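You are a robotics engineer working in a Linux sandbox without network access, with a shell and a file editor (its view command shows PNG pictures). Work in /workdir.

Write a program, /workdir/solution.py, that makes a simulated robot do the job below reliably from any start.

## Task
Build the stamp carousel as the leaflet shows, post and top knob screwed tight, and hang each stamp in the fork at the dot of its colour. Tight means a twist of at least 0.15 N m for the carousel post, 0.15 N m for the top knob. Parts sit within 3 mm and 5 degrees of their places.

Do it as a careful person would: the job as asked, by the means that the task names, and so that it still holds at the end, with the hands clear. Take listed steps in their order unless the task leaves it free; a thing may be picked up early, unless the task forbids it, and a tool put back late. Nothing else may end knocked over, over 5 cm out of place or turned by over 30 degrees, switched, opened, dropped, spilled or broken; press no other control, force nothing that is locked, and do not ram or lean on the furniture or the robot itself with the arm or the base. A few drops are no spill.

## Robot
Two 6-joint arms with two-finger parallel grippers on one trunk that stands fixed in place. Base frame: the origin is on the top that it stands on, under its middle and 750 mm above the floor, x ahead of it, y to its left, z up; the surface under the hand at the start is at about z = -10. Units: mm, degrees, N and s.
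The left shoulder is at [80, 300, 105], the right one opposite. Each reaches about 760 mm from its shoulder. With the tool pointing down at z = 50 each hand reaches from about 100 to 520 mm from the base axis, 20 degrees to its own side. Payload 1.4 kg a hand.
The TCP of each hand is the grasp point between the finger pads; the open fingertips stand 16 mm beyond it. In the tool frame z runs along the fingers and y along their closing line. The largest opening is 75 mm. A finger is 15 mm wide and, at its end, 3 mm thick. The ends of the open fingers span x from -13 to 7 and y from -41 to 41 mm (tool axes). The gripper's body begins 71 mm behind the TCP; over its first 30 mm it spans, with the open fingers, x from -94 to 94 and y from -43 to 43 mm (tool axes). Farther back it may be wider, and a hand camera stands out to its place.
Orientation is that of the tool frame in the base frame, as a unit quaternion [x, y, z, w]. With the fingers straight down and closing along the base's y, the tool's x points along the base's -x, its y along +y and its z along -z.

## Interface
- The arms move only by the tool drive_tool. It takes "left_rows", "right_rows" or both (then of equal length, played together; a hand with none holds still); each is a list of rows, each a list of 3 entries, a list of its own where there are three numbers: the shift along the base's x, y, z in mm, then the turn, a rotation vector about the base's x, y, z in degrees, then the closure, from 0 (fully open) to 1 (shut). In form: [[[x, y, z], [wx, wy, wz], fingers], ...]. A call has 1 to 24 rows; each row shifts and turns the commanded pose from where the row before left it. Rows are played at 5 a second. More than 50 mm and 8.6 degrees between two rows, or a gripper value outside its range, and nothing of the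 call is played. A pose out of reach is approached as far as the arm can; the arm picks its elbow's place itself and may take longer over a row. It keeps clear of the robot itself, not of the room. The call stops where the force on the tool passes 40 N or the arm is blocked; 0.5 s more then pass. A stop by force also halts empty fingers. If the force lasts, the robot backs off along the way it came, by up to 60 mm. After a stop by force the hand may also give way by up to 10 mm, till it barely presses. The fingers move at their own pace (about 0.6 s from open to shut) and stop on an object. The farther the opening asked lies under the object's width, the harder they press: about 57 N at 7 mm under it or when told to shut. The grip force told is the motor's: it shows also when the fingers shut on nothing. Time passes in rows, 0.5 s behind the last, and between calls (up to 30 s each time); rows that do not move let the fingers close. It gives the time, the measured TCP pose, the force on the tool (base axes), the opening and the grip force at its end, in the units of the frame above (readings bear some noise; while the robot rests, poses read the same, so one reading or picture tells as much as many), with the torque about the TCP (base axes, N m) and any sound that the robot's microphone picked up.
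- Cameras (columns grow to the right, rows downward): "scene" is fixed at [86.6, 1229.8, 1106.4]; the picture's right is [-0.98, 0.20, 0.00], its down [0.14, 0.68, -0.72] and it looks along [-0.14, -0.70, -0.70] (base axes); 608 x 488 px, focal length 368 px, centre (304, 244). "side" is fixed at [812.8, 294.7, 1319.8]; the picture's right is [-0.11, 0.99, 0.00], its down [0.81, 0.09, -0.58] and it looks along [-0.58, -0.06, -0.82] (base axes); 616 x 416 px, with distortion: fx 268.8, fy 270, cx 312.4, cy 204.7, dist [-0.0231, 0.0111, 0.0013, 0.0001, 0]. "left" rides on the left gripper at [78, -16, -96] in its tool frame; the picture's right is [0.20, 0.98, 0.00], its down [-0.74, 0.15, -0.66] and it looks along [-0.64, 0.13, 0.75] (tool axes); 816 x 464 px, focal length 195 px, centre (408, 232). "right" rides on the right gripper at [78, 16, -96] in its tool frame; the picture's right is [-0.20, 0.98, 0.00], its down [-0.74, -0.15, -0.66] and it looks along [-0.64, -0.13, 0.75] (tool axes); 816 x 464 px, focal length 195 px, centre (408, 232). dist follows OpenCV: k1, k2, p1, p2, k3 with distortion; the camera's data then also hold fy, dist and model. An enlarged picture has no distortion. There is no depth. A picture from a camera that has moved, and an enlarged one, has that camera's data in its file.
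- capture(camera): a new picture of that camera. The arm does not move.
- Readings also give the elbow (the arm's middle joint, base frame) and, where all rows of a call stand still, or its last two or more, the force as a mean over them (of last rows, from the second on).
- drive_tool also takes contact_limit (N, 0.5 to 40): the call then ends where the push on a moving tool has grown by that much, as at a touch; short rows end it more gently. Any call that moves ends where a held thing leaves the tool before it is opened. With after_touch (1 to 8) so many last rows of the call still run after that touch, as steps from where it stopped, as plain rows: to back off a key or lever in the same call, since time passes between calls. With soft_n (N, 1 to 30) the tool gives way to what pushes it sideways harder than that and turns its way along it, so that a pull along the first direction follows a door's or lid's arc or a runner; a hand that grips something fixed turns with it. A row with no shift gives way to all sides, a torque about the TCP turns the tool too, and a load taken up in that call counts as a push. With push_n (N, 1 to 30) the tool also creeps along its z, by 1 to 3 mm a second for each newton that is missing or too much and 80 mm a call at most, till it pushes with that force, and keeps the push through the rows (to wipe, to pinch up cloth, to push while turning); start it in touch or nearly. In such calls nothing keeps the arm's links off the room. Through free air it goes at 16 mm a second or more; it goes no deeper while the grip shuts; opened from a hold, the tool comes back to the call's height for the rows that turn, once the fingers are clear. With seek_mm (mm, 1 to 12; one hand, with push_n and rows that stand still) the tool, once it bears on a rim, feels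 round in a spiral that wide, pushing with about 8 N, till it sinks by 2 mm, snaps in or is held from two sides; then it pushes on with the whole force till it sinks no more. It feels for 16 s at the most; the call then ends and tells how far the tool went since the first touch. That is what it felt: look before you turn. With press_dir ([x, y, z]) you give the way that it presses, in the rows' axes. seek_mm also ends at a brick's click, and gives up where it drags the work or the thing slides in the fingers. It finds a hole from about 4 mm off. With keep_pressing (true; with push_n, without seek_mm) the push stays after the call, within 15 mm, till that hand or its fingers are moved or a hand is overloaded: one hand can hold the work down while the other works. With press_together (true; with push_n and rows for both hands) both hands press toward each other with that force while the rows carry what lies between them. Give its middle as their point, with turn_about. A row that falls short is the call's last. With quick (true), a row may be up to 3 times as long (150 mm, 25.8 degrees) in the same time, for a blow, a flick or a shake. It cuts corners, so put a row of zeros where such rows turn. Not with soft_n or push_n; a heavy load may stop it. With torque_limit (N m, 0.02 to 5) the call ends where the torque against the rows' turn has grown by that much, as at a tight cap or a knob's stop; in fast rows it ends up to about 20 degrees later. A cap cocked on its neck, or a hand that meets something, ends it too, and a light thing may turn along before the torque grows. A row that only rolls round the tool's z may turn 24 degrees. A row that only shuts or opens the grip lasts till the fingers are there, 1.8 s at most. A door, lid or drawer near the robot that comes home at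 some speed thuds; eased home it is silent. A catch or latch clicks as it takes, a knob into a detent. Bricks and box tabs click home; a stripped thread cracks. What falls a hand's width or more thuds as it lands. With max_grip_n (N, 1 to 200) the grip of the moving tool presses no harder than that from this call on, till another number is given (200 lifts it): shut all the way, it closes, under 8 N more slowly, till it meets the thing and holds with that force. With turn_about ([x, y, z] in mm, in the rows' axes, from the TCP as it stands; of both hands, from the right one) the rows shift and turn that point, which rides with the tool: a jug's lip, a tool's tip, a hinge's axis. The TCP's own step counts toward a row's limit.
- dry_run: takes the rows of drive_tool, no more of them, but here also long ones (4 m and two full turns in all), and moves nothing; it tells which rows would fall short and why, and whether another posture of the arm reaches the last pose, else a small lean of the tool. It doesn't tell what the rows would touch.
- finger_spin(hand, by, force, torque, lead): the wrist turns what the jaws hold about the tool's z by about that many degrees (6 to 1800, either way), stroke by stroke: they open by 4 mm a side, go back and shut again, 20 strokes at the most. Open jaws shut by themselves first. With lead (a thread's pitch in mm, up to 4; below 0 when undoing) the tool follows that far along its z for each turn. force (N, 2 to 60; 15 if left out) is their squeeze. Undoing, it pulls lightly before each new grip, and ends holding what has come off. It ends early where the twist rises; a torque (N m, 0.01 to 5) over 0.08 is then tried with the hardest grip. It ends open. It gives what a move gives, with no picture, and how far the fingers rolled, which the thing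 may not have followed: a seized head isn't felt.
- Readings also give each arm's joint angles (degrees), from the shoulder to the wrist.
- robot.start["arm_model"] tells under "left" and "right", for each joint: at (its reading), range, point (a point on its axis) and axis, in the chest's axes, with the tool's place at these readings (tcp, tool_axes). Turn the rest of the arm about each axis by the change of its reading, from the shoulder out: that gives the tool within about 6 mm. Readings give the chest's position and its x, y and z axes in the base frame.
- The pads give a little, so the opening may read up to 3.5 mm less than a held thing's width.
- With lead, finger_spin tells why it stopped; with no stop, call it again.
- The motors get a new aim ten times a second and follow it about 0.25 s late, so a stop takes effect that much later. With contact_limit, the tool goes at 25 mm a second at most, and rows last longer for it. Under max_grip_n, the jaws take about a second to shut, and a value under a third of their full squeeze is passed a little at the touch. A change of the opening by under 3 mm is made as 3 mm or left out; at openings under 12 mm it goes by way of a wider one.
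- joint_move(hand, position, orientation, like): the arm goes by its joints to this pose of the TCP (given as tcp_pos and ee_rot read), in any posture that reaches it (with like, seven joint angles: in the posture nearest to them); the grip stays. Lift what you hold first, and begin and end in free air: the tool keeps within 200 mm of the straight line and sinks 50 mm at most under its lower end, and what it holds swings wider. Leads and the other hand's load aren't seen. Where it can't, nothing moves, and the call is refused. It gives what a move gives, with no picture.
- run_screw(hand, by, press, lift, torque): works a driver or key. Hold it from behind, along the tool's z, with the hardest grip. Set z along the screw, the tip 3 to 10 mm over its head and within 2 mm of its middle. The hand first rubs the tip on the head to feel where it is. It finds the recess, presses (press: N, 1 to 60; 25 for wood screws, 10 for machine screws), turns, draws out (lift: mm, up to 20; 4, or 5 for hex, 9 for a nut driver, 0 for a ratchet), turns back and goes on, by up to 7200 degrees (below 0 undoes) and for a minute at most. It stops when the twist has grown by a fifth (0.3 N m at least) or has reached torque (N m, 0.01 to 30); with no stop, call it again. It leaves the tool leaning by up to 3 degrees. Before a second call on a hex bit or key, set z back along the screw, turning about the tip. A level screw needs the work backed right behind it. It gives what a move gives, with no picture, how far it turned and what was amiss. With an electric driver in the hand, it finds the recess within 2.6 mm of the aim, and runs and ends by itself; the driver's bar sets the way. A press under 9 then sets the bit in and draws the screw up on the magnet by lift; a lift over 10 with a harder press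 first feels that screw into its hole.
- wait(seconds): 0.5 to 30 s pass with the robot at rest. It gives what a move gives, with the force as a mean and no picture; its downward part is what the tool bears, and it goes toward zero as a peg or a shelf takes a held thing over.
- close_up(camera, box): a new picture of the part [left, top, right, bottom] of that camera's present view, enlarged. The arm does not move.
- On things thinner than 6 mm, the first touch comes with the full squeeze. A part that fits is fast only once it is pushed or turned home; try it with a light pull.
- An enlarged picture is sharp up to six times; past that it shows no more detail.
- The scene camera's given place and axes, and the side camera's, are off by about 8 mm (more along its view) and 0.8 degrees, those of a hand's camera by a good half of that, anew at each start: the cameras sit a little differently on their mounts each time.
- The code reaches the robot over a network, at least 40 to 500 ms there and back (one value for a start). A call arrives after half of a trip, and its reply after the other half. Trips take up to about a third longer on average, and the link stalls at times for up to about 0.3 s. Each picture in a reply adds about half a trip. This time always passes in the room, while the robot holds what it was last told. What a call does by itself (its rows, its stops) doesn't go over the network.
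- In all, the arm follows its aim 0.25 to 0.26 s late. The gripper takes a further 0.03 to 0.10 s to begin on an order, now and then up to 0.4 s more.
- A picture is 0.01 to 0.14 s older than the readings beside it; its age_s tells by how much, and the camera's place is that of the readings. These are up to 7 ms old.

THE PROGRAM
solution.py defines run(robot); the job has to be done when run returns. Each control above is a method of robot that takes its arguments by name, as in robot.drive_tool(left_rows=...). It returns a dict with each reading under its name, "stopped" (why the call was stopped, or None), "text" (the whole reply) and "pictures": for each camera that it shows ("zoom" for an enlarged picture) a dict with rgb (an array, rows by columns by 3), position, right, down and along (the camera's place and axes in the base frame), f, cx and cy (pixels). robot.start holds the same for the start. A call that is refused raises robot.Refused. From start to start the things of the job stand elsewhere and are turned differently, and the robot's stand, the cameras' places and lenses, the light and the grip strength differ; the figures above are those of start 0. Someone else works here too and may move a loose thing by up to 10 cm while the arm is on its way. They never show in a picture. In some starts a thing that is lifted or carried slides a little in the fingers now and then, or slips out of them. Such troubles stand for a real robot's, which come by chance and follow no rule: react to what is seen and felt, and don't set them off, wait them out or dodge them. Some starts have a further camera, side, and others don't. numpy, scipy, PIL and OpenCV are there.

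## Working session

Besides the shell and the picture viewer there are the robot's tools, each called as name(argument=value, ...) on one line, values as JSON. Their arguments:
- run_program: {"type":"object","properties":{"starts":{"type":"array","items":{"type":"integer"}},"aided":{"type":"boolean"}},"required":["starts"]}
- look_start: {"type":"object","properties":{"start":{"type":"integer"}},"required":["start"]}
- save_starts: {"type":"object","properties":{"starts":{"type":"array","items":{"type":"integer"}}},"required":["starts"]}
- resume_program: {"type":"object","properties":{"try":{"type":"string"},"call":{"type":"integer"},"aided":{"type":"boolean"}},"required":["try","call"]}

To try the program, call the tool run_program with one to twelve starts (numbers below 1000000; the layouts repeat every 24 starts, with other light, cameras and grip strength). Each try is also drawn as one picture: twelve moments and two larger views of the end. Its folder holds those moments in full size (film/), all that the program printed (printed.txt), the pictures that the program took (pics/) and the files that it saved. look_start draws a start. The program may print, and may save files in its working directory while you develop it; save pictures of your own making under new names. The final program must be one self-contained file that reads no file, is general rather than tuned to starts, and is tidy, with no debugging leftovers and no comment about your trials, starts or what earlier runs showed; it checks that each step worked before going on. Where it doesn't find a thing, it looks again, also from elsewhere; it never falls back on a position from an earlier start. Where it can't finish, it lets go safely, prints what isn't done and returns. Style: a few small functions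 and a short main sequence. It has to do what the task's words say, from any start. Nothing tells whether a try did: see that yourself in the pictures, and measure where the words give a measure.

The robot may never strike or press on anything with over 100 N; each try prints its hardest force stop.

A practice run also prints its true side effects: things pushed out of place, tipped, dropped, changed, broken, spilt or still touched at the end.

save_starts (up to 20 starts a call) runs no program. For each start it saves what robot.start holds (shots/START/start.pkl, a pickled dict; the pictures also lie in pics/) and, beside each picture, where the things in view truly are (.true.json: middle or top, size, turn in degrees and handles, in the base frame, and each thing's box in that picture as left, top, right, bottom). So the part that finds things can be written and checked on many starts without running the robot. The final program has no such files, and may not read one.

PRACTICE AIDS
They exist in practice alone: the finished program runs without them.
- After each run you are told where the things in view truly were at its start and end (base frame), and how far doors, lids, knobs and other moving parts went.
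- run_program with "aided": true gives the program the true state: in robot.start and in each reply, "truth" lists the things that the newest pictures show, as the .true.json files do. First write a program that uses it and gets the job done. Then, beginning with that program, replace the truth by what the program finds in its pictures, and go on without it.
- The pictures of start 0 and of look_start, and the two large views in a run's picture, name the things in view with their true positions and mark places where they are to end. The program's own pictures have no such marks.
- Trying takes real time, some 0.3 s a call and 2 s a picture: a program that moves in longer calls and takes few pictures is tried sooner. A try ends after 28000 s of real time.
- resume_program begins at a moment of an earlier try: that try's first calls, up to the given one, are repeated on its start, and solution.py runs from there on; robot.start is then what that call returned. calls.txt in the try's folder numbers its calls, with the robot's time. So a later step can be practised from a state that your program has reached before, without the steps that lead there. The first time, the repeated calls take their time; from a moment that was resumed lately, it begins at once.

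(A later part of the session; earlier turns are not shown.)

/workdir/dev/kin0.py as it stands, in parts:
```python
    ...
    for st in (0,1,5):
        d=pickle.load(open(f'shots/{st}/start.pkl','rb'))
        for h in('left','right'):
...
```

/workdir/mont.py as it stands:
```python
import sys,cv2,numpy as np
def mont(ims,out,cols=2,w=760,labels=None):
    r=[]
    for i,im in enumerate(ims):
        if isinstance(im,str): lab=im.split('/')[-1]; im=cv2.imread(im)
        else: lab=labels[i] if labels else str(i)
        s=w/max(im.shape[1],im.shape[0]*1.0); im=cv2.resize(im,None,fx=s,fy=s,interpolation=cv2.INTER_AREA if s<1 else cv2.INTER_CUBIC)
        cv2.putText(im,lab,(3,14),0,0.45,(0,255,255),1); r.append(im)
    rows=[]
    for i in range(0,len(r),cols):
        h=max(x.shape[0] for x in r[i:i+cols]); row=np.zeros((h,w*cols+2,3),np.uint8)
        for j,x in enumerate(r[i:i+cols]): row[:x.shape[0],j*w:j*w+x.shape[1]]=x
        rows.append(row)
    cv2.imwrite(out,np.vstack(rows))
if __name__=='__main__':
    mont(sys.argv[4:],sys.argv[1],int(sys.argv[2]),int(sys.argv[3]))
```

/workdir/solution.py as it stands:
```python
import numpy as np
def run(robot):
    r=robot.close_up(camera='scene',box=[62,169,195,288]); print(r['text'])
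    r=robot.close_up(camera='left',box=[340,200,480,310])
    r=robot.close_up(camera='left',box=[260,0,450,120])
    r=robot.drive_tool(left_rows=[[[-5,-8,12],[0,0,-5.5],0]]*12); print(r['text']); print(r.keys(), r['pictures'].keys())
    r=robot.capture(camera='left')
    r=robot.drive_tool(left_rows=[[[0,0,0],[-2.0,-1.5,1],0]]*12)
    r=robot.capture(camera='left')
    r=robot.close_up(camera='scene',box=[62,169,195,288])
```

```bash
cd /workdir && cat > dev/lib0.py <<'E'
import numpy as np, cv2, pickle, time
from scipy.spatial.transform import Rotation as Rot
np.set_printoptions(precision=2,suppress=True,linewidth=170)
def rot(v): return Rot.from_rotvec(np.asarray(v,float),degrees=True).as_matrix()
def rotvec(R): return Rot.from_matrix(R).as_rotvec(degrees=True)
def unit(v): v=np.asarray(v,float); return v/np.linalg.norm(v)
LO=np.array([-148,-88,2,-88,2,-118.]);HI=np.array([173,118,175,88,178,118.])
R0=np.array([[0,0,1],[0,1,0],[-1,0,0.]])
def fk(side,q):
    """side +1 left"""
    A=rot([0,0,-side*q[0]]); p=np.array([60,300.*side,105])+A@[20,0,0]; P=[p]
    A=A@rot([0,q[1],0]); p=p+A@[0,0,264]; P.append(p)
    A=A@rot([0,q[2]-90,0]); p=p+A@[245,0,60]; P.append(p)
    A=A@rot([0,q[3],0]); p=p+A@[74,0,0]; P.append(p)
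    A=A@rot([0,0,side*(q[4]-90)]); p=p+A@[166.3,0,0]
    return p,A@rot([-side*q[5],0,0])@R0,P
def ik(side,p,R):
    w=p-166.3*R[:,2]-[60,300*side,105]
    a=np.degrees(np.arctan2(w[1],w[0])); A=rot([0,0,a]); z=A.T@R[:,2]
    yaw=np.degrees(np.arcsin(np.clip(z[1],-1,1))); pitch=np.arctan2(-z[2],z[0])
    r=np.hypot(*w[:2])-20-74*np.cos(pitch); h=w[2]+74*np.sin(pitch); L=np.hypot(245,60)
    c=(r*r+h*h-264**2-L*L)/(2*264*L)
    if abs(c)>1: return None
    e=np.arccos(c); q2=np.degrees(np.arctan2(r,h)-np.arctan2(L*np.sin(e),264+L*np.cos(e))); q3=np.degrees(e+np.arctan2(60,245))
    pitch=np.degrees(pitch)
    M=(A@rot([0,pitch,0])@rot([0,0,yaw])).T@R@R0.T
    return np.array([-side*a,q2,q3,pitch+90-q2-q3,90+side*yaw,-side*np.degrees(np.arctan2(M[2,1],M[1,1]))])
def toolR(yaw,pitch,roll=0):
    """heading yaw, pitch 90 = straight down"""
    return rot([0,0,yaw])@rot([0,pitch,0])@R0@rot([0,0,roll])
LOG=[]
class Arm:
    def __init__(s,robot,name):
        s.robot=robot;s.name=name;s.side=1 if name=='left' else -1;s.read(robot.start);s.cp,s.cR=s.p.copy(),s.R.copy();s.grip=1-s.gap/75
    def read(s,r):
        n=s.name;s.r=r;s.p=np.array(r[n+'_tcp_pos']);s.R=Rot.from_quat(r[n+'_ee_rot']).as_matrix();s.q=np.array(r[n+'_joint angles'])[[0,1,3,4,5,6]]
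        s.gap=r[n+'_finger_gap'];s.F=np.array(r[n+'_wrist_force']);s.T=np.array(r[n+'_wrist_torque']);return r
    def extra(s):
        keep=[l for l in s.r['text'].split('\n') if not l.startswith(('left_','right_','chest','clock','left joints allow','right joints allow'))]
        return ' | '.join(keep)
    def play(s,poses,grip=None,**kw):
        if grip is not None:s.grip=grip
        for i in range(0,len(poses),24):
            rows=[]
            for p,R in poses[i:i+24]:
                rows.append([(p-s.cp).tolist(),rotvec(R@s.cR.T).tolist(),float(np.clip(s.grip,0,1))]);s.cp,s.cR=p,R
            s.read(s.robot.drive_tool(**{s.name+'_rows':rows},**kw))
            if s.r['stopped']:break
        print(s.name,'t',s.r['clock'],'cmd',s.cp,'err',s.p-s.cp,rotvec(s.R@s.cR.T),'F',s.F,'T',s.T,'gap',s.gap,s.r['stopped'] or '',s.extra())
    def jmove(s,q,step=1,**kw):
        q0=ik(s.side,s.cp,s.cR);q=np.array(q,float)
        for n in range(1,200):
            ps=[fk(s.side,q0+(q-q0)*i/n)[:2] for i in range(n+1)]
            if all(np.linalg.norm(a[0]-b[0])<35*step and np.linalg.norm(rotvec(a[1]@b[1].T))<7*step for a,b in zip(ps,ps[1:])):break
        s.play(ps[1:],**kw)
    def go(s,p,R,**kw):
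        q=ik(s.side,np.array(p,float),R); assert q is not None and (q>LO).all() and (q<HI).all(),q
        s.jmove(q,**kw)
    def line(s,p,R=None,mm=25,**kw):
        p=np.array(p,float);R=s.cR if R is None else R;w=rotvec(R@s.cR.T)
        n=int(max(np.linalg.norm(p-s.cp)/mm,np.linalg.norm(w)/7))+1
        s.play([(s.cp+(p-s.cp)*i/n,rot(w*i/n)@s.cR) for i in range(1,n+1)],**kw)
    def shot(s,tag,box=None,cam=None):
        cam=cam or s.name
        r=s.robot.capture(camera=cam) if box is None else s.robot.close_up(camera=cam,box=[int(b) for b in box])
        pic=dict(list(r['pictures'].values())[0]);pic.update(tag=tag,cam=cam,p=s.p,R=s.R,q=s.q,gap=s.gap,truth=r.get('truth'),side=s.side,keys=list(r.keys()))
        LOG.append(pic);return pic
    def zoom(s,tag,X,z=6):
        sy=-16 if s.side>0 else 16
        C=s.p+s.R@[78,sy,-96];M=s.R@np.array([[.2*s.side,.98,0],[-.74,.15*s.side,-.66],[-.64,.13*s.side,.75]]).T
        v=M.T@(np.array(X)-C);u=np.array([408,232])+195.4*v[:2]/v[2];h=np.array([408,232])/z
        u=np.clip(u,h,np.array([816,464])-h)
        return s.shot(tag,[*(u-h),*(u+h)])
def save(): pickle.dump(LOG,open('log.pkl','wb'))
E
cat > dev/e1.py <<'E'
def run(robot):
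    import os; print(os.getcwd())
    L=Arm(robot,'left');R=Arm(robot,'right')
    try:
        print(ik(1,L.p,L.R),L.q,ik(-1,R.p,R.R),R.q)
        L.go([300,400,170],toolR(20,80))
        L.shot('s1',[60,180,160,262],'scene');L.shot('s2',[100,168,200,250],'scene');L.shot('s3',[80,210,180,292],'scene')
        L.play([(L.cp,L.cR)]*2);L.play([(L.cp,L.cR)]*2)
        for k in range(6): L.line(L.cp+[1,0,0])
        for k in range(6): L.line(L.cp+[0,1,0])
        for k in range(8): L.line(L.cp+[0,-1,0])
        for k in range(8): L.line(L.cp+[0,0,-1])
        for k in range(8): L.line(L.cp+[0,0,1])
        L.go([330,200,160],toolR(-30,55))
        L.shot('a');L.zoom('l',[480,20,130],2)
        for X in ([590,130,130],[520,70,130],[450,0,130],[380,-60,130]): L.zoom('l',X,4.5)
        L.go([470,200,70],toolR(-10,80))
        L.shot('b');L.zoom('post',[517,150,0],4);L.zoom('col',[396,276,0]);L.zoom('wh',[558,337,0],2.5)
        L.go([370,270,50],toolR(0,90))
        L.shot('b');L.zoom('col',[396,276,0]);L.zoom('post',[517,150,0],5)
        L.go([400,480,50],toolR(30,90))
        L.shot('b');L.zoom('kn',[455,474,0]);L.zoom('sp',[423,578,0])
        L.go([300,300,120],toolR(0,90))
        L.go([200,140,110],toolR(-50,90))
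        L.shot('b');L.zoom('bl',[209,176,20],4);L.zoom('gr',[147,-95,0]);L.zoom('bk',[280,99,20],4);L.zoom('wh',[284,25,20],5)
        L.play([(L.cp,L.cR)],grip=1);L.shot('shut');L.shot('shut',[340,140,500,230])
    finally: save()
E
cat > mk.sh <<'E'
#!/bin/bash
cd /workdir; cat "$@" > solution.py; python3 -m py_compile solution.py
E
chmod +x mk.sh; ./mk.sh dev/lib0.py dev/e1.py; python3 -c "
from solution import *
for p,R in (([300,400,170],toolR(20,80)),([330,200,160],toolR(-30,55)),([470,200,70],toolR(-10,80)),([200,140,110],toolR(-50,90))):
  q=ik(1,np.array(p,float),R);print(q,fk(1,q)[0],rotvec(fk(1,q)[1]@R.T))"
```

```text
[-22.95 -10.99 105.05  75.95  89.49  -2.9 ] [300. 400. 170.] [ 0. -0. -0.]
[ 15.6  -26.71 126.69  45.88  81.8  -11.88] [330. 200. 160.] [ 0.  0. -0.]
[13.98 24.86 87.53 57.63 90.69  3.92] [470. 200.  70.] [0. 0. 0.]
[ 48.81 -12.99 119.47  73.53  90.    -1.19] [200. 140. 110.] [ 0.  0. -0.]
```

run_program(starts=[0], aided=true)

```text
start 0: the program ran to its end; ended at 65 s after 72 calls; force stops 0; side effects: none; picture: runs/004_start0/film.png
truly, at the start (base frame, mm): carousel foot middle [300.0, 230.0, 4.0], turned -134.0 degrees; brass collar middle [396.0, 276.0, -4.0], turned 67.0 degrees; red urgent stamp middle [132.0, -27.0, 26.0], turned -108.0 degrees; blue copy stamp middle [209.0, 176.0, 20.0], turned 16.0 degrees; green paid stamp middle [147.0, -95.0, 1.0], turned 121.0 degrees; yellow draft stamp middle [145.0, 152.0, 28.0], turned -140.0 degrees; purple filed stamp middle [126.0, 57.0, 28.0], turned -140.0 degrees; white sent stamp middle [284.0, 25.0, 28.0], turned -124.0 degrees; orange void stamp middle [73.0, 77.0, 28.0], turned -80.0 degrees; black checked stamp middle [280.0, 99.0,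 20.0], turned -71.0 degrees; stamp wheel middle [558.0, 337.0, 8.0], turned -140.0 degrees; nylon spacer middle [423.0, 578.0, -5.0], turned -167.0 degrees; carousel post middle [517.0, 150.0, -1.0], turned 77.0 degrees; top knob middle [455.0, 474.0, 3.0], turned 128.0 degrees; carousel parts board middle [527.0, 346.0, 0.0], turned -140.0 degrees; carousel leaflet middle [522.0, -26.0, 123.0], turned -140.0 degrees
truly, at the end (base frame, mm): carousel foot middle [300.0, 230.0, 4.0], turned -134.0 degrees; brass collar middle [396.0, 276.0, -4.0], turned 67.0 degrees; red urgent stamp middle [132.0, -27.0, 26.0], turned -108.0 degrees; blue copy stamp middle [209.0, 176.0, 20.0], turned 16.0 degrees; green paid stamp middle [147.0, -95.0, 1.0], turned 121.0 degrees; yellow draft stamp middle [145.0, 152.0, 28.0], turned -140.0 degrees; purple filed stamp middle [126.0, 57.0, 28.0], turned -140.0 degrees; white sent stamp middle [284.0, 25.0, 28.0], turned -124.0 degrees; orange void stamp middle [73.0, 77.0, 28.0], turned -80.0 degrees; black checked stamp middle [280.0, 99.0, 20.0], turned -71.0 degrees; stamp wheel middle [558.0, 337.0, 8.0], turned -140.0 degrees; nylon spacer middle [423.0, 578.0, -5.0], turned -167.0 degrees; carousel post middle [517.0, 150.0, -1.0], turned 77.0 degrees; top knob middle [455.0, 474.0, 3.0], turned 128.0 degrees; stamp board middle [174.0, 58.0, -6.0], turned -140.0 degrees; carousel leaflet middle [522.0, -26.0, 123.0], turned -140.0 degrees
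0.07 -0.09] gap 75.0  
left t 29.1 cmd [306. 398. 166.] err [-0.7  2.8  5.5] [ 0.37 -0.07 -0.2 ] F [1.9 1.9 3.6] T [ 0.03  0.08 -0.07] gap 75.0  
left t 30.1 cmd [306. 398. 165.] err [-1.7  2.4  4. ] [ 0.21  0.13 -0.2 ] F [1.7 1.8 2.7] T [ 0.02  0.11 -0.04] gap 75.0  
left t 31.1 cmd [306. 398. 164.] err [-1.   2.7  4.5] [ 0.33  0.15 -0.19] F [2.8 2.6 4.1] T [ 0.02  0.1  -0.05] gap 75.0  
left t 32.0 cmd [306. 398. 163.] err [-1.2  2.7  3.8] [ 0.21  0.13 -0.2 ] F [2.8 2.8 4.1] T [-0.02  0.09 -0.05] gap 75.0  
left t 33.0 cmd [306. 398. 162.] err [-0.9  2.4  3.2] [ 0.21  0.13 -0.2 ] F [1.6 2.4 3.7] T [-0.01  0.09 -0.04] gap 75.0  
left t 34.0 cmd [306. 398. 163.] err [-0.6  2.6  2.3] [ 0.33  0.15 -0.19] F [2.3 1.3 1.8] T [ 0.    0.01 -0.07] gap 75.0  
left t 35.0 cmd [306. 398. 164.] err [-0.6  2.6  1.3] [ 0.21  0.13 -0.2 ] F [0.7 1.6 1.1] T [ 0.01  0.03 -0.1 ] gap 75.0  
left t 36.0 cmd [306. 398. 165.] err [-0.6  2.6  0.3] [ 0.18  0.24 -0.09] F [-0.5  0.8 -0.4] T [ 0.06 -0.02 -0.08] gap 75.0  
left t 37.0 cmd [306. 398. 166.] err [-0.6  2.6 -0.7] [ 0.18  0.24 -0.09] F [-0.8  0.8  0.4] T [ 0.06  0.03 -0.01] gap 75.0  
left t 37.9 cmd [306. 398. 167.] err [-0.6  2.6 -1.7] [ 0.18  0.24 -0.09] F [-1.9  0.3 -1.2] T [ 0.07 -0.03 -0.1 ] gap 75.0  
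left t 38.9 cmd [306. 398. 168.] err [-0.6  2.6 -2.7] [ 0.18  0.24 -0.09] F [-2.4 -0.3 -2.5] T [ 0.05 -0.02 -0.06] gap 75.0  
left t 39.9 cmd [306. 398. 169.] err [-0.6  2.6 -3.6] [ 0.18  0.24 -0.09] F [-2.5 -0.8 -3.6] T [ 0.07 -0.06 -0.05] gap 75.0  
left t 40.9 cmd [306. 398. 170.] err [-2.   2.  -4.6] [ 0.14  0.48 -0.1 ] F [-4.5 -1.  -5.7] T [ 0.06 -0.08 -0.04] gap 75.0  
left t 43.4 cmd [330. 200. 160.] err [-2.1  3.3 -0.4] [0.39 1.7  1.69] F [ 4.8 -1.4  3.7] T [0.09 0.07 0.1 ] gap 75.0  
left t 47.9 cmd [470. 200.  70.] err [-0.8 -3.4 -1. ] [-0.87 -0.89 -2.05] F [-9.7  2.6 -4.5] T [-0.03  0.   -0.1 ] gap 75.0  
left t 51.1 cmd [370. 270.  50.] err [-1.9 -0.5 -3.8] [ 0.23  1.95 -1.26] F [7.6 0.  0.5] T [ 0.01  0.05 -0.06] gap 75.0  
left t 54.5 cmd [400. 480.  50.] err [0.3 1.8 2.8] [ 1.26 -0.73  0.85] F [-9.4 -4.8 -3.6] T [ 0.   -0.05  0.14] gap 75.0  
left t 58.2 cmd [300. 300. 120.] err [ 7.1 -0.2 -1.8] [-0.23 -0.23  1.15] F [ 6.2 -0.9  2.3] T [ 0.03 -0.07  0.08] gap 75.0  
left t 60.6 cmd [200. 140. 110.] err [-0.4 -0.6 -0.4] [0.28 1.14 1.23] F [ 3.9 -4.4  3.1] T [0.02 0.02 0.09] gap 75.0  
left t 64.1 cmd [200. 140. 110.] err [ 0.2 -0.9  0. ] [0.19 0.67 0.97] F [ 5.2 -4.   3.3] T [-0.04  0.09  0.09] gap 0.0
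```

```bash
cd /workdir && head -30 runs/004_start0/printed.txt | cut -c1-130; ls runs/004_start0; cat > dev/show.py <<'E'
import pickle,sys,cv2
sys.path.insert(0,'/workdir')
from mont import mont
import glob
d=sorted(glob.glob(f'/workdir/runs/{sys.argv[1]}*'))[-1]
L=pickle.load(open(d+'/log.pkl','rb'))
if len(sys.argv)<3: print([(i,l['tag']) for i,l in enumerate(L)]);sys.exit()
ids=[int(x) for x in sys.argv[4:]]
mont([L[i]['rgb'][:,:,::-1].copy() for i in ids],'/workdir/pics/m.png',int(sys.argv[2]),int(sys.argv[3]),[f"{i} {L[i]['tag']}" for i in ids])
E
python3 dev/show.py 004; python3 - <<'E'
import pickle,cv2,numpy as np
L=pickle.load(open('/workdir/runs/004_start0/log.pkl','rb'))
import sys;sys.path.insert(0,'/workdir')
from mont import mont
mont([L[i]['rgb'][:,:,::-1].copy() for i in (0,1,2)]+[L[4]['rgb'][::-1,::-1,::-1].copy()],'/workdir/pics/m.png',2,790)
E
```

```text
/workdir/runs/004_start0
[ 0.76 14.96 89.36 76.35 89.3   1.21] [ 0.6 25.2 75.5 80.  89.3  1.1] [ 12.46 -30.4  121.27  59.99  88.58  12.47] [  9.8 -21.1 111
left t 1.7 cmd [300. 400. 170.] err [ 0.5 -1.   2.8] [-0.13  0.88  0.83] F [4.8 0.3 4.3] T [-0.06  0.06  0.12] gap 75.0  
left t 4.2 cmd [300. 400. 170.] err [ 1.1 -0.2  2.2] [-0.1   0.76  0.72] F [4.8 0.8 4.7] T [0.01 0.1  0.13] gap 75.0  
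left t 5.3 cmd [300. 400. 170.] err [ 1.1 -0.2  2.2] [-0.1   0.76  0.72] F [5.3 0.4 4.4] T [-0.02  0.08  0.08] gap 75.0  
left t 6.3 cmd [301. 400. 170.] err [0.6 0.1 2.2] [-0.08  0.65  0.72] F [4.3 1.  4.3] T [-0.01  0.12  0.13] gap 75.0  
left t 7.3 cmd [302. 400. 170.] err [0.  0.4 2.1] [-0.08  0.65  0.72] F [3.8 0.7 4.6] T [0.01 0.09 0.1 ] gap 75.0  
left t 8.3 cmd [303. 400. 170.] err [-0.9  0.2  2.1] [0.06 0.56 0.72] F [3.3 0.3 3.4] T [0.01 0.07 0.07] gap 75.0  
left t 9.3 cmd [304. 400. 170.] err [-1.7 -0.   2. ] [0.07 0.56 0.61] F [ 1.5 -0.2  1.4] T [0.01 0.12 0.11] gap 75.0  
left t 10.3 cmd [305. 400. 170.] err [-2.6  0.1  1.9] [0.07 0.56 0.61] F [ 0.2 -0.5  1.1] T [-0.03  0.1   0.07] gap 75.0  
left t 11.3 cmd [306. 400. 170.] err [-3.7 -0.4  1.8] [0.07 0.56 0.61] F [-1.5 -0.2 -0.1] T [-0.01  0.12  0.05] gap 75.0  
left t 12.3 cmd [306. 401. 170.] err [-3.9 -0.9  1.9] [0.07 0.56 0.61] F [ 0.4 -1.3  1.4] T [-0.01  0.09  0.05] gap 75.0  
left t 13.3 cmd [306. 402. 170.] err [-3.9 -1.5  1.9] [0.07 0.56 0.61] F [-2.3 -2.  -1.4] T [0.   0.08 0.12] gap 75.0  
left t 14.3 cmd [306. 403. 170.] err [-4.  -2.4  1.9] [-0.04  0.55  0.47] F [-0.9 -1.8 -0.5] T [0.02 0.13 0.1 ] gap 75.0  
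left t 15.3 cmd [306. 404. 170.] err [-3.6 -2.8  1.9] [0.09 0.46 0.48] F [-2.6 -3.1 -1.3] T [-0.02  0.13  0.09] gap 75.0  
left t 16.3 cmd [306. 405. 170.] err [-3.8 -3.3  1.9] [0.09 0.46 0.48] F [-2.  -2.2 -1. ] T [0.03 0.08 0.12] gap 75.0  
left t 17.3 cmd [306. 406. 170.] err [-4.5 -2.7  1.8] [0.09 0.46 0.48] F [-1.5 -2.7 -0.9] T [0.03 0.11 0.13] gap 75.0  
left t 18.2 cmd [306. 405. 170.] err [-4.5 -1.7  1.8] [0.09 0.46 0.48] F [-2.6 -2.5 -1. ] T [0.   0.09 0.13] gap 75.0  
left t 19.3 cmd [306. 404. 170.] err [-4.4 -0.9  1.8] [0.09 0.46 0.48] F [-2.  -0.5 -0.5] T [0.02 0.1  0.05] gap 75.0  
left t 20.2 cmd [306. 403. 170.] err [-4.1 -0.5  1.6] [0.1  0.46 0.36] F [-3.1 -1.1 -1.5] T [0.06 0.1  0.07] gap 75.0  
left t 21.2 cmd [306. 402. 170.] err [-4.1  0.6  1.7] [0.1  0.46 0.36] F [-1.5 -0.4 -1.3] T [0.02 0.09 0.08] gap 75.0  
left t 22.2 cmd [306. 401. 170.] err [-3.9  1.   1.7] [0.11 0.46 0.25] F [-1.6 -0.7 -0.2] T [0.01 0.06 0.04] gap 75.0  
left t 23.1 cmd [306. 400. 170.] err [-3.9  1.7  1.8] [0.11 0.46 0.25] F [-1.8  0.8 -0.5] T [ 0.01  0.06 -0.01] gap 75.0  
left t 24.1 cmd [306. 399. 170.] err [-3.9  2.6  1.8] [0.11 0.46 0.25] F [-1.6  1.1 -0.8] T [ 0.    0.06 -0.04] gap 75.0  
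left t 25.1 cmd [306. 398. 170.] err [-2.9  1.9  1.9] [ 0.14  0.48 -0.1 ] F [-0.2  1.1 -0.1] T [-0.03  0.06 -0.08] gap 75.0  
left t 26.1 cmd [306. 398. 169.] err [-2.5  1.9  2.9] [ 0.16  0.37 -0.11] F [0.5 2.3 1.6] T [-0.01  0.09 -0.09] gap 75.0  
left t 27.1 cmd [306. 398. 168.] err [-1.5  2.3  3.6] [ 0.32  0.15 -0.08] F [-0.1  1.6  3.1] T [-0.02  0.11 -0.05] gap 75.0  
left t 28.1 cmd [306. 398. 167.] err [-0.8  2.8  4.5] [ 0.34  0.04 -0.08] F [2.1 1.6 4.7] T [ 0.    0.07 -0.09] gap 75.0  
left t 29.1 cmd [306. 398. 166.] err [-0.7  2.8  5.5] [ 0.37 -0.07 -0.2 ] F [1.9 1.9 3.6] T [ 0.03  0.08 -0.07] gap 75.0  
left t 30.1 cmd [306. 398. 165.] err [-1.7  2.4  4. ] [ 0.21  0.13 -0.2 ] F [1.7 1.8 2.7] T [ 0.02  0.11 -0.04] gap 75.0  
calls.txt
film
film.png
log.pkl
pics
printed.txt
solution.py
[(0, 's1'), (1, 's2'), (2, 's3'), (3, 'a'), (4, 'l'), (5, 'l'), (6, 'l'), (7, 'l'), (8, 'l'), (9, 'b'), (10, 'post'), (11, 'col'), (12, 'wh'), (13, 'b'), (14, 'col'), (15, 'post'), (16, 'b'), (17, 'kn'), (18, 'sp'), (19, 'b'), (20, 'bl'), (21, 'gr'), (22, 'bk'), (23, 'wh'), (24, 'shut'), (25, 'shut')]
```

View /workdir/pics/m.png

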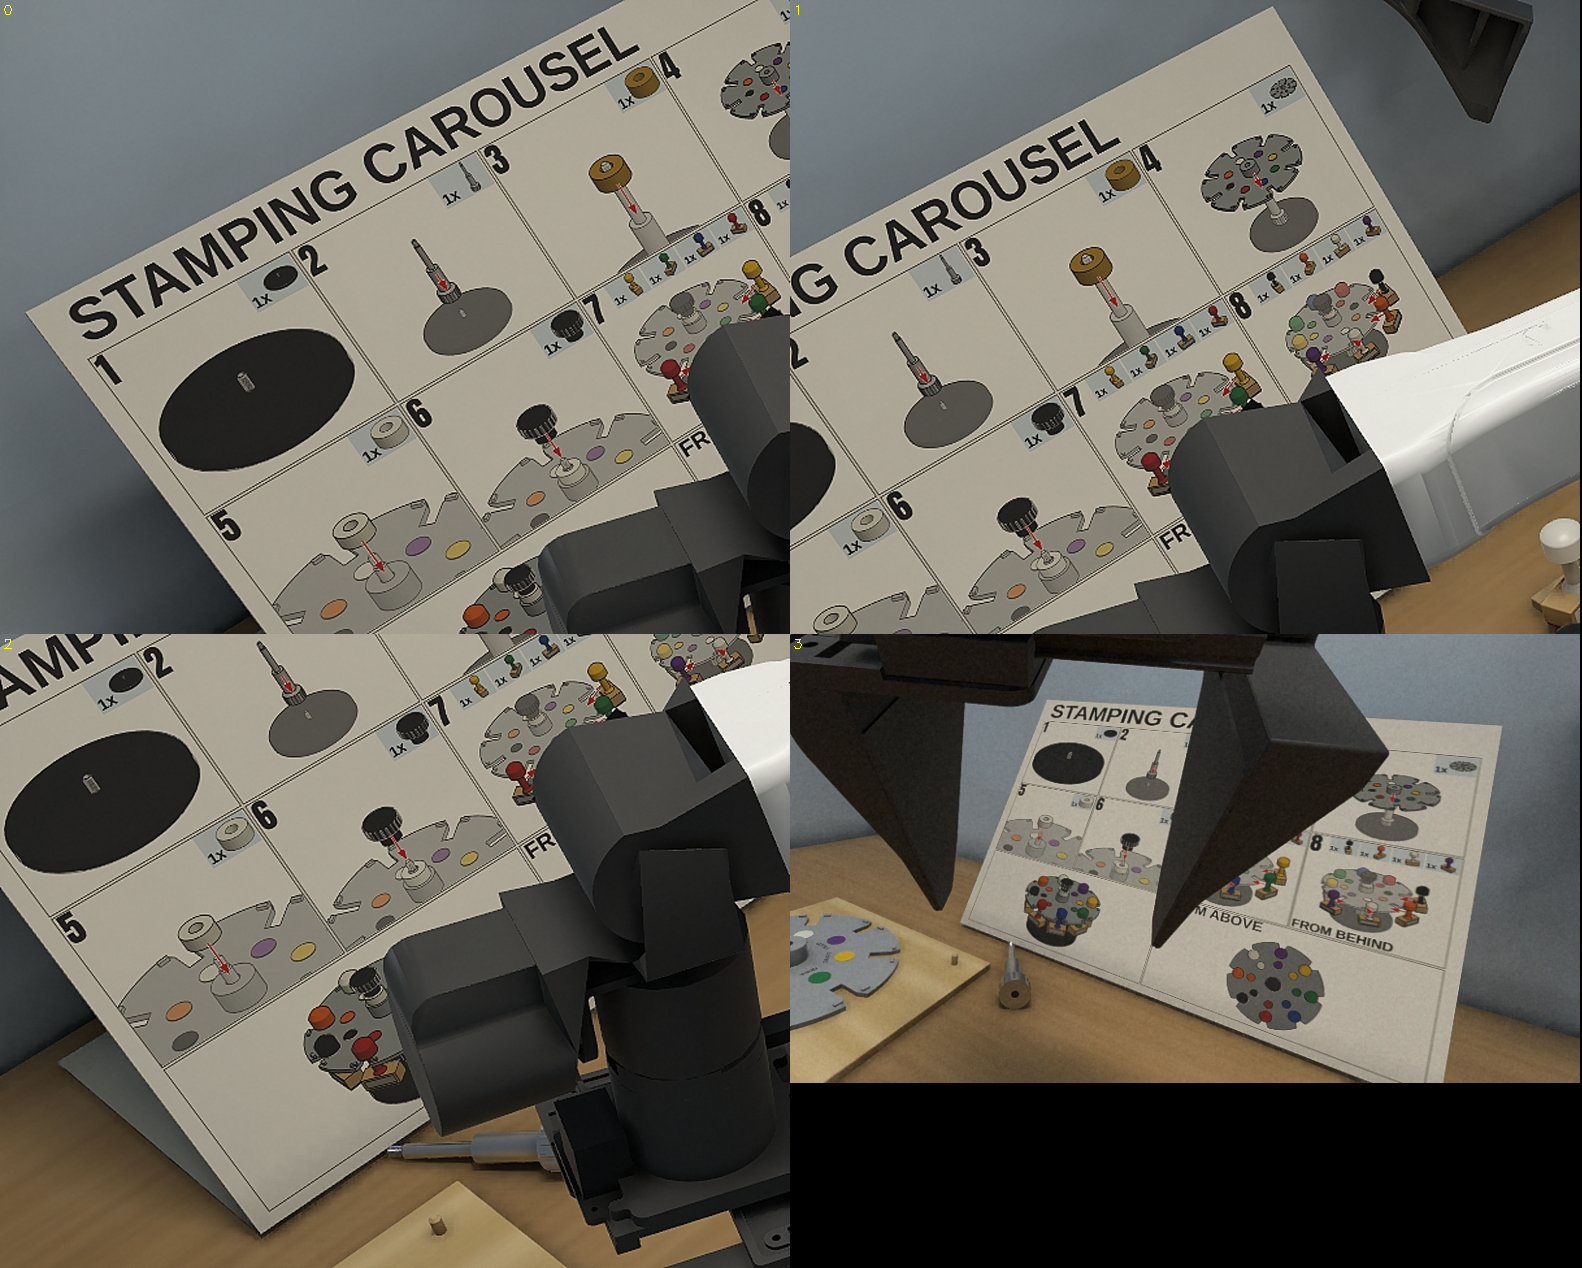

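```bash
cd /workdir && python3 dev/show.py 004 3 530 10 15 12 14 17 18 19 20 21 22 23 25
```

```text
(no output)
```

View /workdir/pics/m.png

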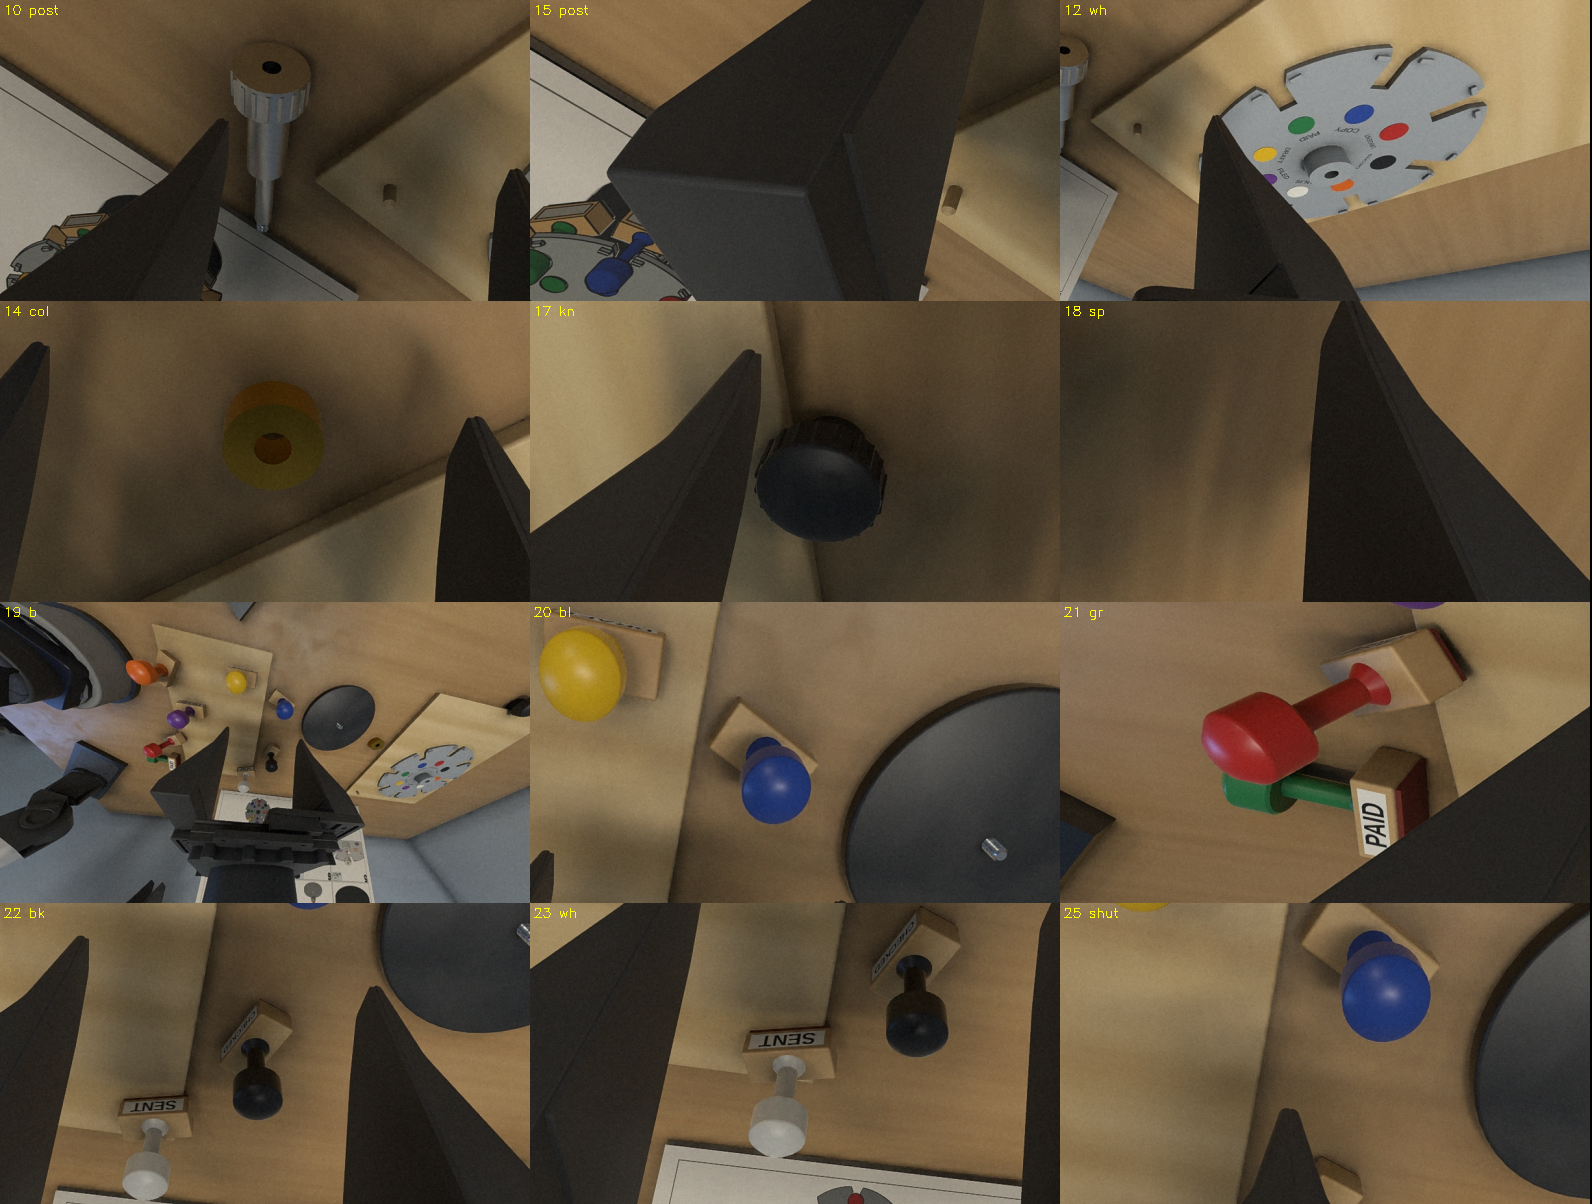

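```bash
cd /workdir && python3 - <<'E'
import re
s=open('dev/lib0.py').read()
s=s.replace("    return p,A@rot([-side*q[5],0,0])@R0,P","    R=A@rot([-side*q[5],0,0])@R0\n    return p+44*R[:,0],R,P").replace("w=p-166.3*R[:,2]-","w=p-44*R[:,0]-166.3*R[:,2]-")
open('dev/lib0.py','w').write(s)
exec(s)
import glob
for st in (0,1,16,26):
    d=pickle.load(open(f'shots/{st}/start.pkl','rb'))
    for n,sd in(('left',1),('right',-1)):
        print(ik(sd,np.array(d[n+'_tcp_pos']),Rot.from_quat(d[n+'_ee_rot']).as_matrix())-np.array(d[n+'_joint angles'])[[0,1,3,4,5,6]])
from mont import mont
S=[s for s in range(40) if s not in(10,34)][:24]
mont([cv2.imread(f'shots/{s}/pics/000_left.png')[:340,60:760] for s in S],'pics/m.png',4,400,[str(s) for s in S])
E
```

```text
[ 0.02  0.02  0.04 -0.08  0.   -0.03]
[ 0.02 -0.02  0.08 -0.01 -0.    0.06]
[ 0.05  0.05 -0.02 -0.07  0.08 -0.08]
[ 0.01  0.    0.08 -0.05 -0.02 -0.04]
[ 0.04 -0.09  0.06 -0.1   0.    0.06]
[-0.12  0.06 -0.08  0.13 -0.02 -0.09]
[-0.03 -0.   -0.1  -0.03  0.01  0.01]
[-0.02  0.   -0.05 -0.02 -0.    0.02]
```

View /workdir/pics/m.png

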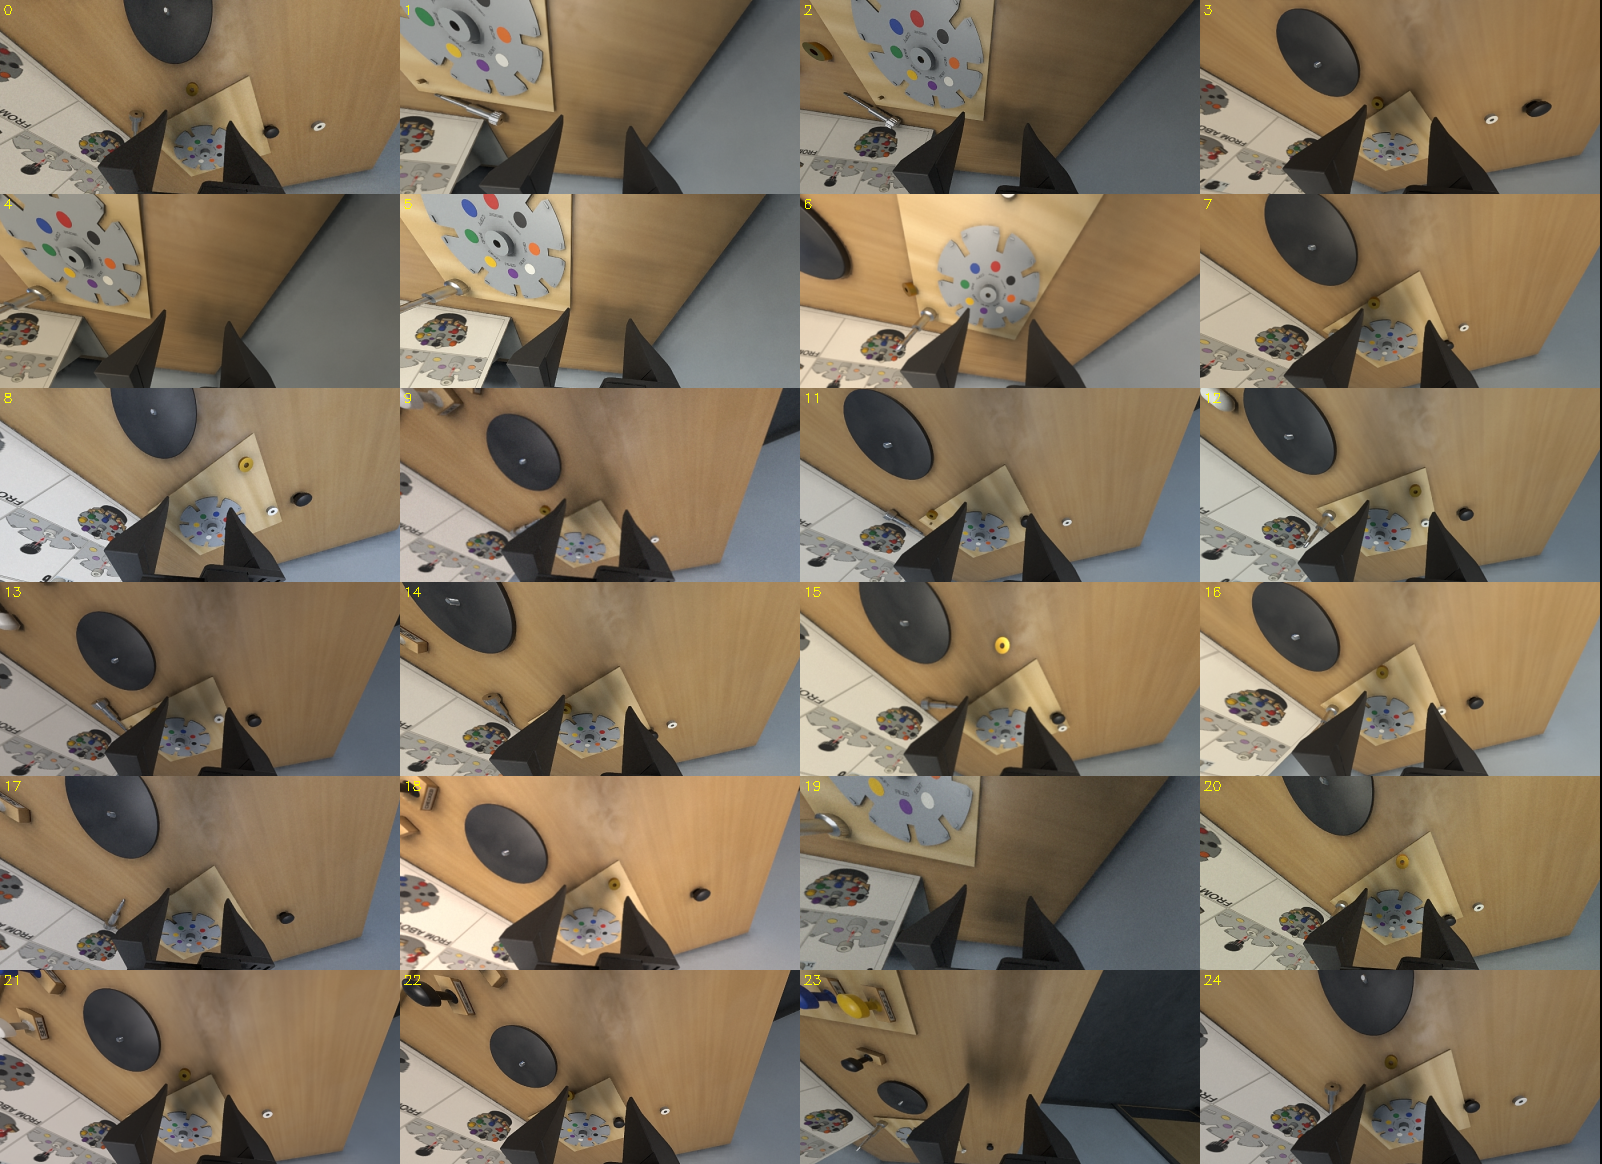

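save_starts(starts=[40,41,42,43,44,45,46,47,48,49,50,51,52,53,54,55,56,57,59,60])

```text
start 40: the simulator could not run this start; take another
shots/41: start.pkl, pics/000_scene.true.json, pics/000_right.true.json, pics/000_left.true.json, pics/000_side.true.json
shots/42: start.pkl, pics/000_scene.true.json, pics/000_right.true.json, pics/000_left.true.json, pics/000_side.true.json
shots/43: start.pkl, pics/000_scene.true.json, pics/000_right.true.json, pics/000_left.true.json, pics/000_side.true.json
shots/44: start.pkl, pics/000_scene.true.json, pics/000_right.true.json, pics/000_left.true.json, pics/000_side.true.json
shots/45: start.pkl, pics/000_scene.true.json, pics/000_right.true.json, pics/000_left.true.json, pics/000_side.true.json
shots/46: start.pkl, pics/000_scene.true.json, pics/000_right.true.json, pics/000_left.true.json, pics/000_side.true.json
shots/47: start.pkl, pics/000_scene.true.json, pics/000_right.true.json, pics/000_left.true.json, pics/000_side.true.json
shots/48: start.pkl, pics/000_scene.true.json, pics/000_right.true.json, pics/000_left.true.json, pics/000_side.true.json
shots/49: start.pkl, pics/000_scene.true.json, pics/000_right.true.json, pics/000_left.true.json, pics/000_side.true.json
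shots/50: start.pkl, pics/000_scene.true.json, pics/000_right.true.json, pics/000_left.true.json, pics/000_side.true.json
shots/51: start.pkl, pics/000_scene.true.json, pics/000_right.true.json, pics/000_left.true.json, pics/000_side.true.json
shots/52: start.pkl, pics/000_scene.true.json, pics/000_right.true.json, pics/000_left.true.json, pics/000_side.true.json
shots/53: start.pkl, pics/000_scene.true.json, pics/000_right.true.json, pics/000_left.true.json, pics/000_side.true.json
shots/54: start.pkl, pics/000_scene.true.json, pics/000_right.true.json, pics/000_left.true.json, pics/000_side.true.json
shots/55: start.pkl, pics/000_scene.true.json, pics/000_right.true.json, pics/000_left.true.json, pics/000_side.true.json
shots/56: start.pkl, pics/000_scene.true.json, pics/000_right.true.json, pics/000_left.true.json, pics/000_side.true.json
shots/57: start.pkl, pics/000_scene.true.json, pics/000_right.true.json, pics/000_left.true.json, pics/000_side.true.json
shots/59: start.pkl, pics/000_scene.true.json, pics/000_right.true.json, pics/000_left.true.json, pics/000_side.true.json
shots/60: start.pkl, pics/000_scene.true.json, pics/000_right.true.json, pics/000_left.true.json, pics/000_side.true.json
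```

save_starts(starts=[67,71,73,74,76,77,78,91,95,97,98,100,101,102,115,119,121,122,124,125])

```text
shots/67: start.pkl, pics/000_scene.true.json, pics/000_right.true.json, pics/000_left.true.json
shots/71: start.pkl, pics/000_scene.true.json, pics/000_right.true.json, pics/000_left.true.json, pics/000_side.true.json
shots/73: start.pkl, pics/000_scene.true.json, pics/000_right.true.json, pics/000_left.true.json, pics/000_side.true.json
shots/74: start.pkl, pics/000_scene.true.json, pics/000_right.true.json, pics/000_left.true.json, pics/000_side.true.json
shots/76: start.pkl, pics/000_scene.true.json, pics/000_right.true.json, pics/000_left.true.json, pics/000_side.true.json
shots/77: start.pkl, pics/000_scene.true.json, pics/000_right.true.json, pics/000_left.true.json, pics/000_side.true.json
shots/78: start.pkl, pics/000_scene.true.json, pics/000_right.true.json, pics/000_left.true.json, pics/000_side.true.json
shots/91: start.pkl, pics/000_scene.true.json, pics/000_right.true.json, pics/000_left.true.json
shots/95: start.pkl, pics/000_scene.true.json, pics/000_right.true.json, pics/000_left.true.json, pics/000_side.true.json
shots/97: start.pkl, pics/000_scene.true.json, pics/000_right.true.json, pics/000_left.true.json, pics/000_side.true.json
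shots/98: start.pkl, pics/000_scene.true.json, pics/000_right.true.json, pics/000_left.true.json, pics/000_side.true.json
shots/100: start.pkl, pics/000_scene.true.json, pics/000_right.true.json, pics/000_left.true.json, pics/000_side.true.json
shots/101: start.pkl, pics/000_scene.true.json, pics/000_right.true.json, pics/000_left.true.json, pics/000_side.true.json
shots/102: start.pkl, pics/000_scene.true.json, pics/000_right.true.json, pics/000_left.true.json, pics/000_side.true.json
shots/115: start.pkl, pics/000_scene.true.json, pics/000_right.true.json, pics/000_left.true.json, pics/000_side.true.json
shots/119: start.pkl, pics/000_scene.true.json, pics/000_right.true.json, pics/000_left.true.json, pics/000_side.true.json
shots/121: start.pkl, pics/000_scene.true.json, pics/000_right.true.json, pics/000_left.true.json, pics/000_side.true.json
shots/122: start.pkl, pics/000_scene.true.json, pics/000_right.true.json, pics/000_left.true.json, pics/000_side.true.json
shots/124: start.pkl, pics/000_scene.true.json, pics/000_right.true.json, pics/000_left.true.json, pics/000_side.true.json
shots/125: start.pkl, pics/000_scene.true.json, pics/000_right.true.json, pics/000_left.true.json, pics/000_side.true.json
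```

```bash
cd /workdir; df -h . | tail -1; cat > dev/truth.py <<'E'
import json,glob,os
def truth(s):
    T={}
    for f in glob.glob(f'/workdir/shots/{s}/pics/*.true.json'):
        for t in json.load(open(f))['things']:
            if 'size' in t and t['centre'][2]>-50: T[t['name']]=t
    return T
def starts(): return sorted(int(x) for x in os.listdir('/workdir/shots') if os.path.exists(f'/workdir/shots/{x}/start.pkl'))
E
python3 - <<'E'
import sys;sys.path.insert(0,'dev')
from truth import *
for m in range(24):
    o=[]
    for s in starts():
        if s%24==m:
            T=truth(s);f=T.get('carousel foot');w=T.get('stamp wheel')
            o.append(f"{s}:{int(f['centre'][0]) if f else None},{int(f['centre'][1]) if f else None},{int(w['yaw'])}")
    print(m,' '.join(o))
E
```

```text
/dev/vda        252G  1.9G   80G   3% /
0 0:300,230,-140 24:300,230,-140 48:300,230,-140
1 1:357,-140,-90 25:357,-140,-90 49:357,-140,-90 73:357,-140,-90 97:357,-140,-90 121:357,-140,-90
2 2:408,-111,-86 26:467,-69,-176 50:408,-111,-86 74:408,-111,-86 98:408,-111,-86 122:408,-111,-86
3 3:395,155,-134 27:395,155,-134 51:395,155,-134
4 4:323,-141,-92 28:569,-47,178 52:323,-141,-92 76:569,-47,178 100:323,-141,-92 124:569,-47,178
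5 5:332,-119,-87 29:233,-124,-87 53:332,-119,-87 77:332,-119,-87 101:332,-119,-87 125:332,-119,-87
6 6:381,-17,-97 30:381,-17,-97 54:381,-17,-97 78:381,-17,-97 102:381,-17,-97
7 7:370,164,-136 31:370,164,-136 55:370,164,-136
8 8:319,211,-133 32:319,211,-133 56:319,211,-133
9 9:393,160,-138 33:393,160,-138 57:393,160,-138
10 
11 11:369,111,-141 35:369,111,-141 59:369,111,-141
12 12:373,113,-147 36:373,113,-147 60:373,113,-147
13 13:400,151,-138 37:400,151,-138
14 14:352,97,-133 38:352,97,-133
15 15:350,141,-132 39:350,141,-132
16 16:378,122,-140
17 17:328,163,-136 41:328,163,-136
18 18:398,145,-135 42:398,145,-135
19 19:255,-125,-92 43:255,-125,-92 67:255,-125,-92 91:255,-125,-92 115:255,-125,-92
20 20:304,177,-136 44:304,177,-136
21 21:383,155,-137 45:383,155,-137
22 22:425,148,-139 46:425,148,-139
23 23:570,47,-174 47:324,-96,-84 71:324,-96,-84 95:570,47,-174 119:570,47,-174
```

```bash
cd /workdir && cat > dev/e2.py <<'E'
def run(robot):
    T={t['name']:t for t in robot.start['truth']}
    W=np.array(T['stamp wheel']['centre'])
    rng=np.random.default_rng(1)
    L=Arm(robot,'left');R=Arm(robot,'right')
    try:
        for A in (L,R): A.jmove([-20,-15,105,70,90,0])
        for A in (L,R):
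            n=0
            while n<36:
                q=np.array([rng.uniform(-5,75),rng.uniform(-35,55),rng.uniform(40,135),rng.uniform(25,85),90+rng.normal()*12,rng.uniform(-110,110)])
                p,M,_=fk(A.side,q)
                if not(115<p[2]<200 and 150<p[0]<380 and M[2,2]<-0.8 and p[1]*A.side>-150):continue
                if np.hypot(*(p[:2]-T['carousel post']['centre'][:2]))<130:continue
                C=p+M@[78,-16*A.side,-96];K=M@np.array([[.2*A.side,.98,0],[-.74,.15*A.side,-.66],[-.64,.13*A.side,.75]]).T
                if np.hypot(*C[:2])<170: continue
                v=K.T@(W-C);u=np.array([408,232])+195.4*v[:2]/v[2]
                if not(v[2]>0 and 130<u[0]<690 and 60<u[1]<190):continue
                A.jmove(q,step=.8);n+=1
                A.zoom('w',W,float(np.clip(v[2]/110,1,4)))
            A.jmove([-20,-15,105,70,90,0])
    finally: save()
E
./mk.sh dev/lib0.py dev/e2.py
```

```text
(no output)
```

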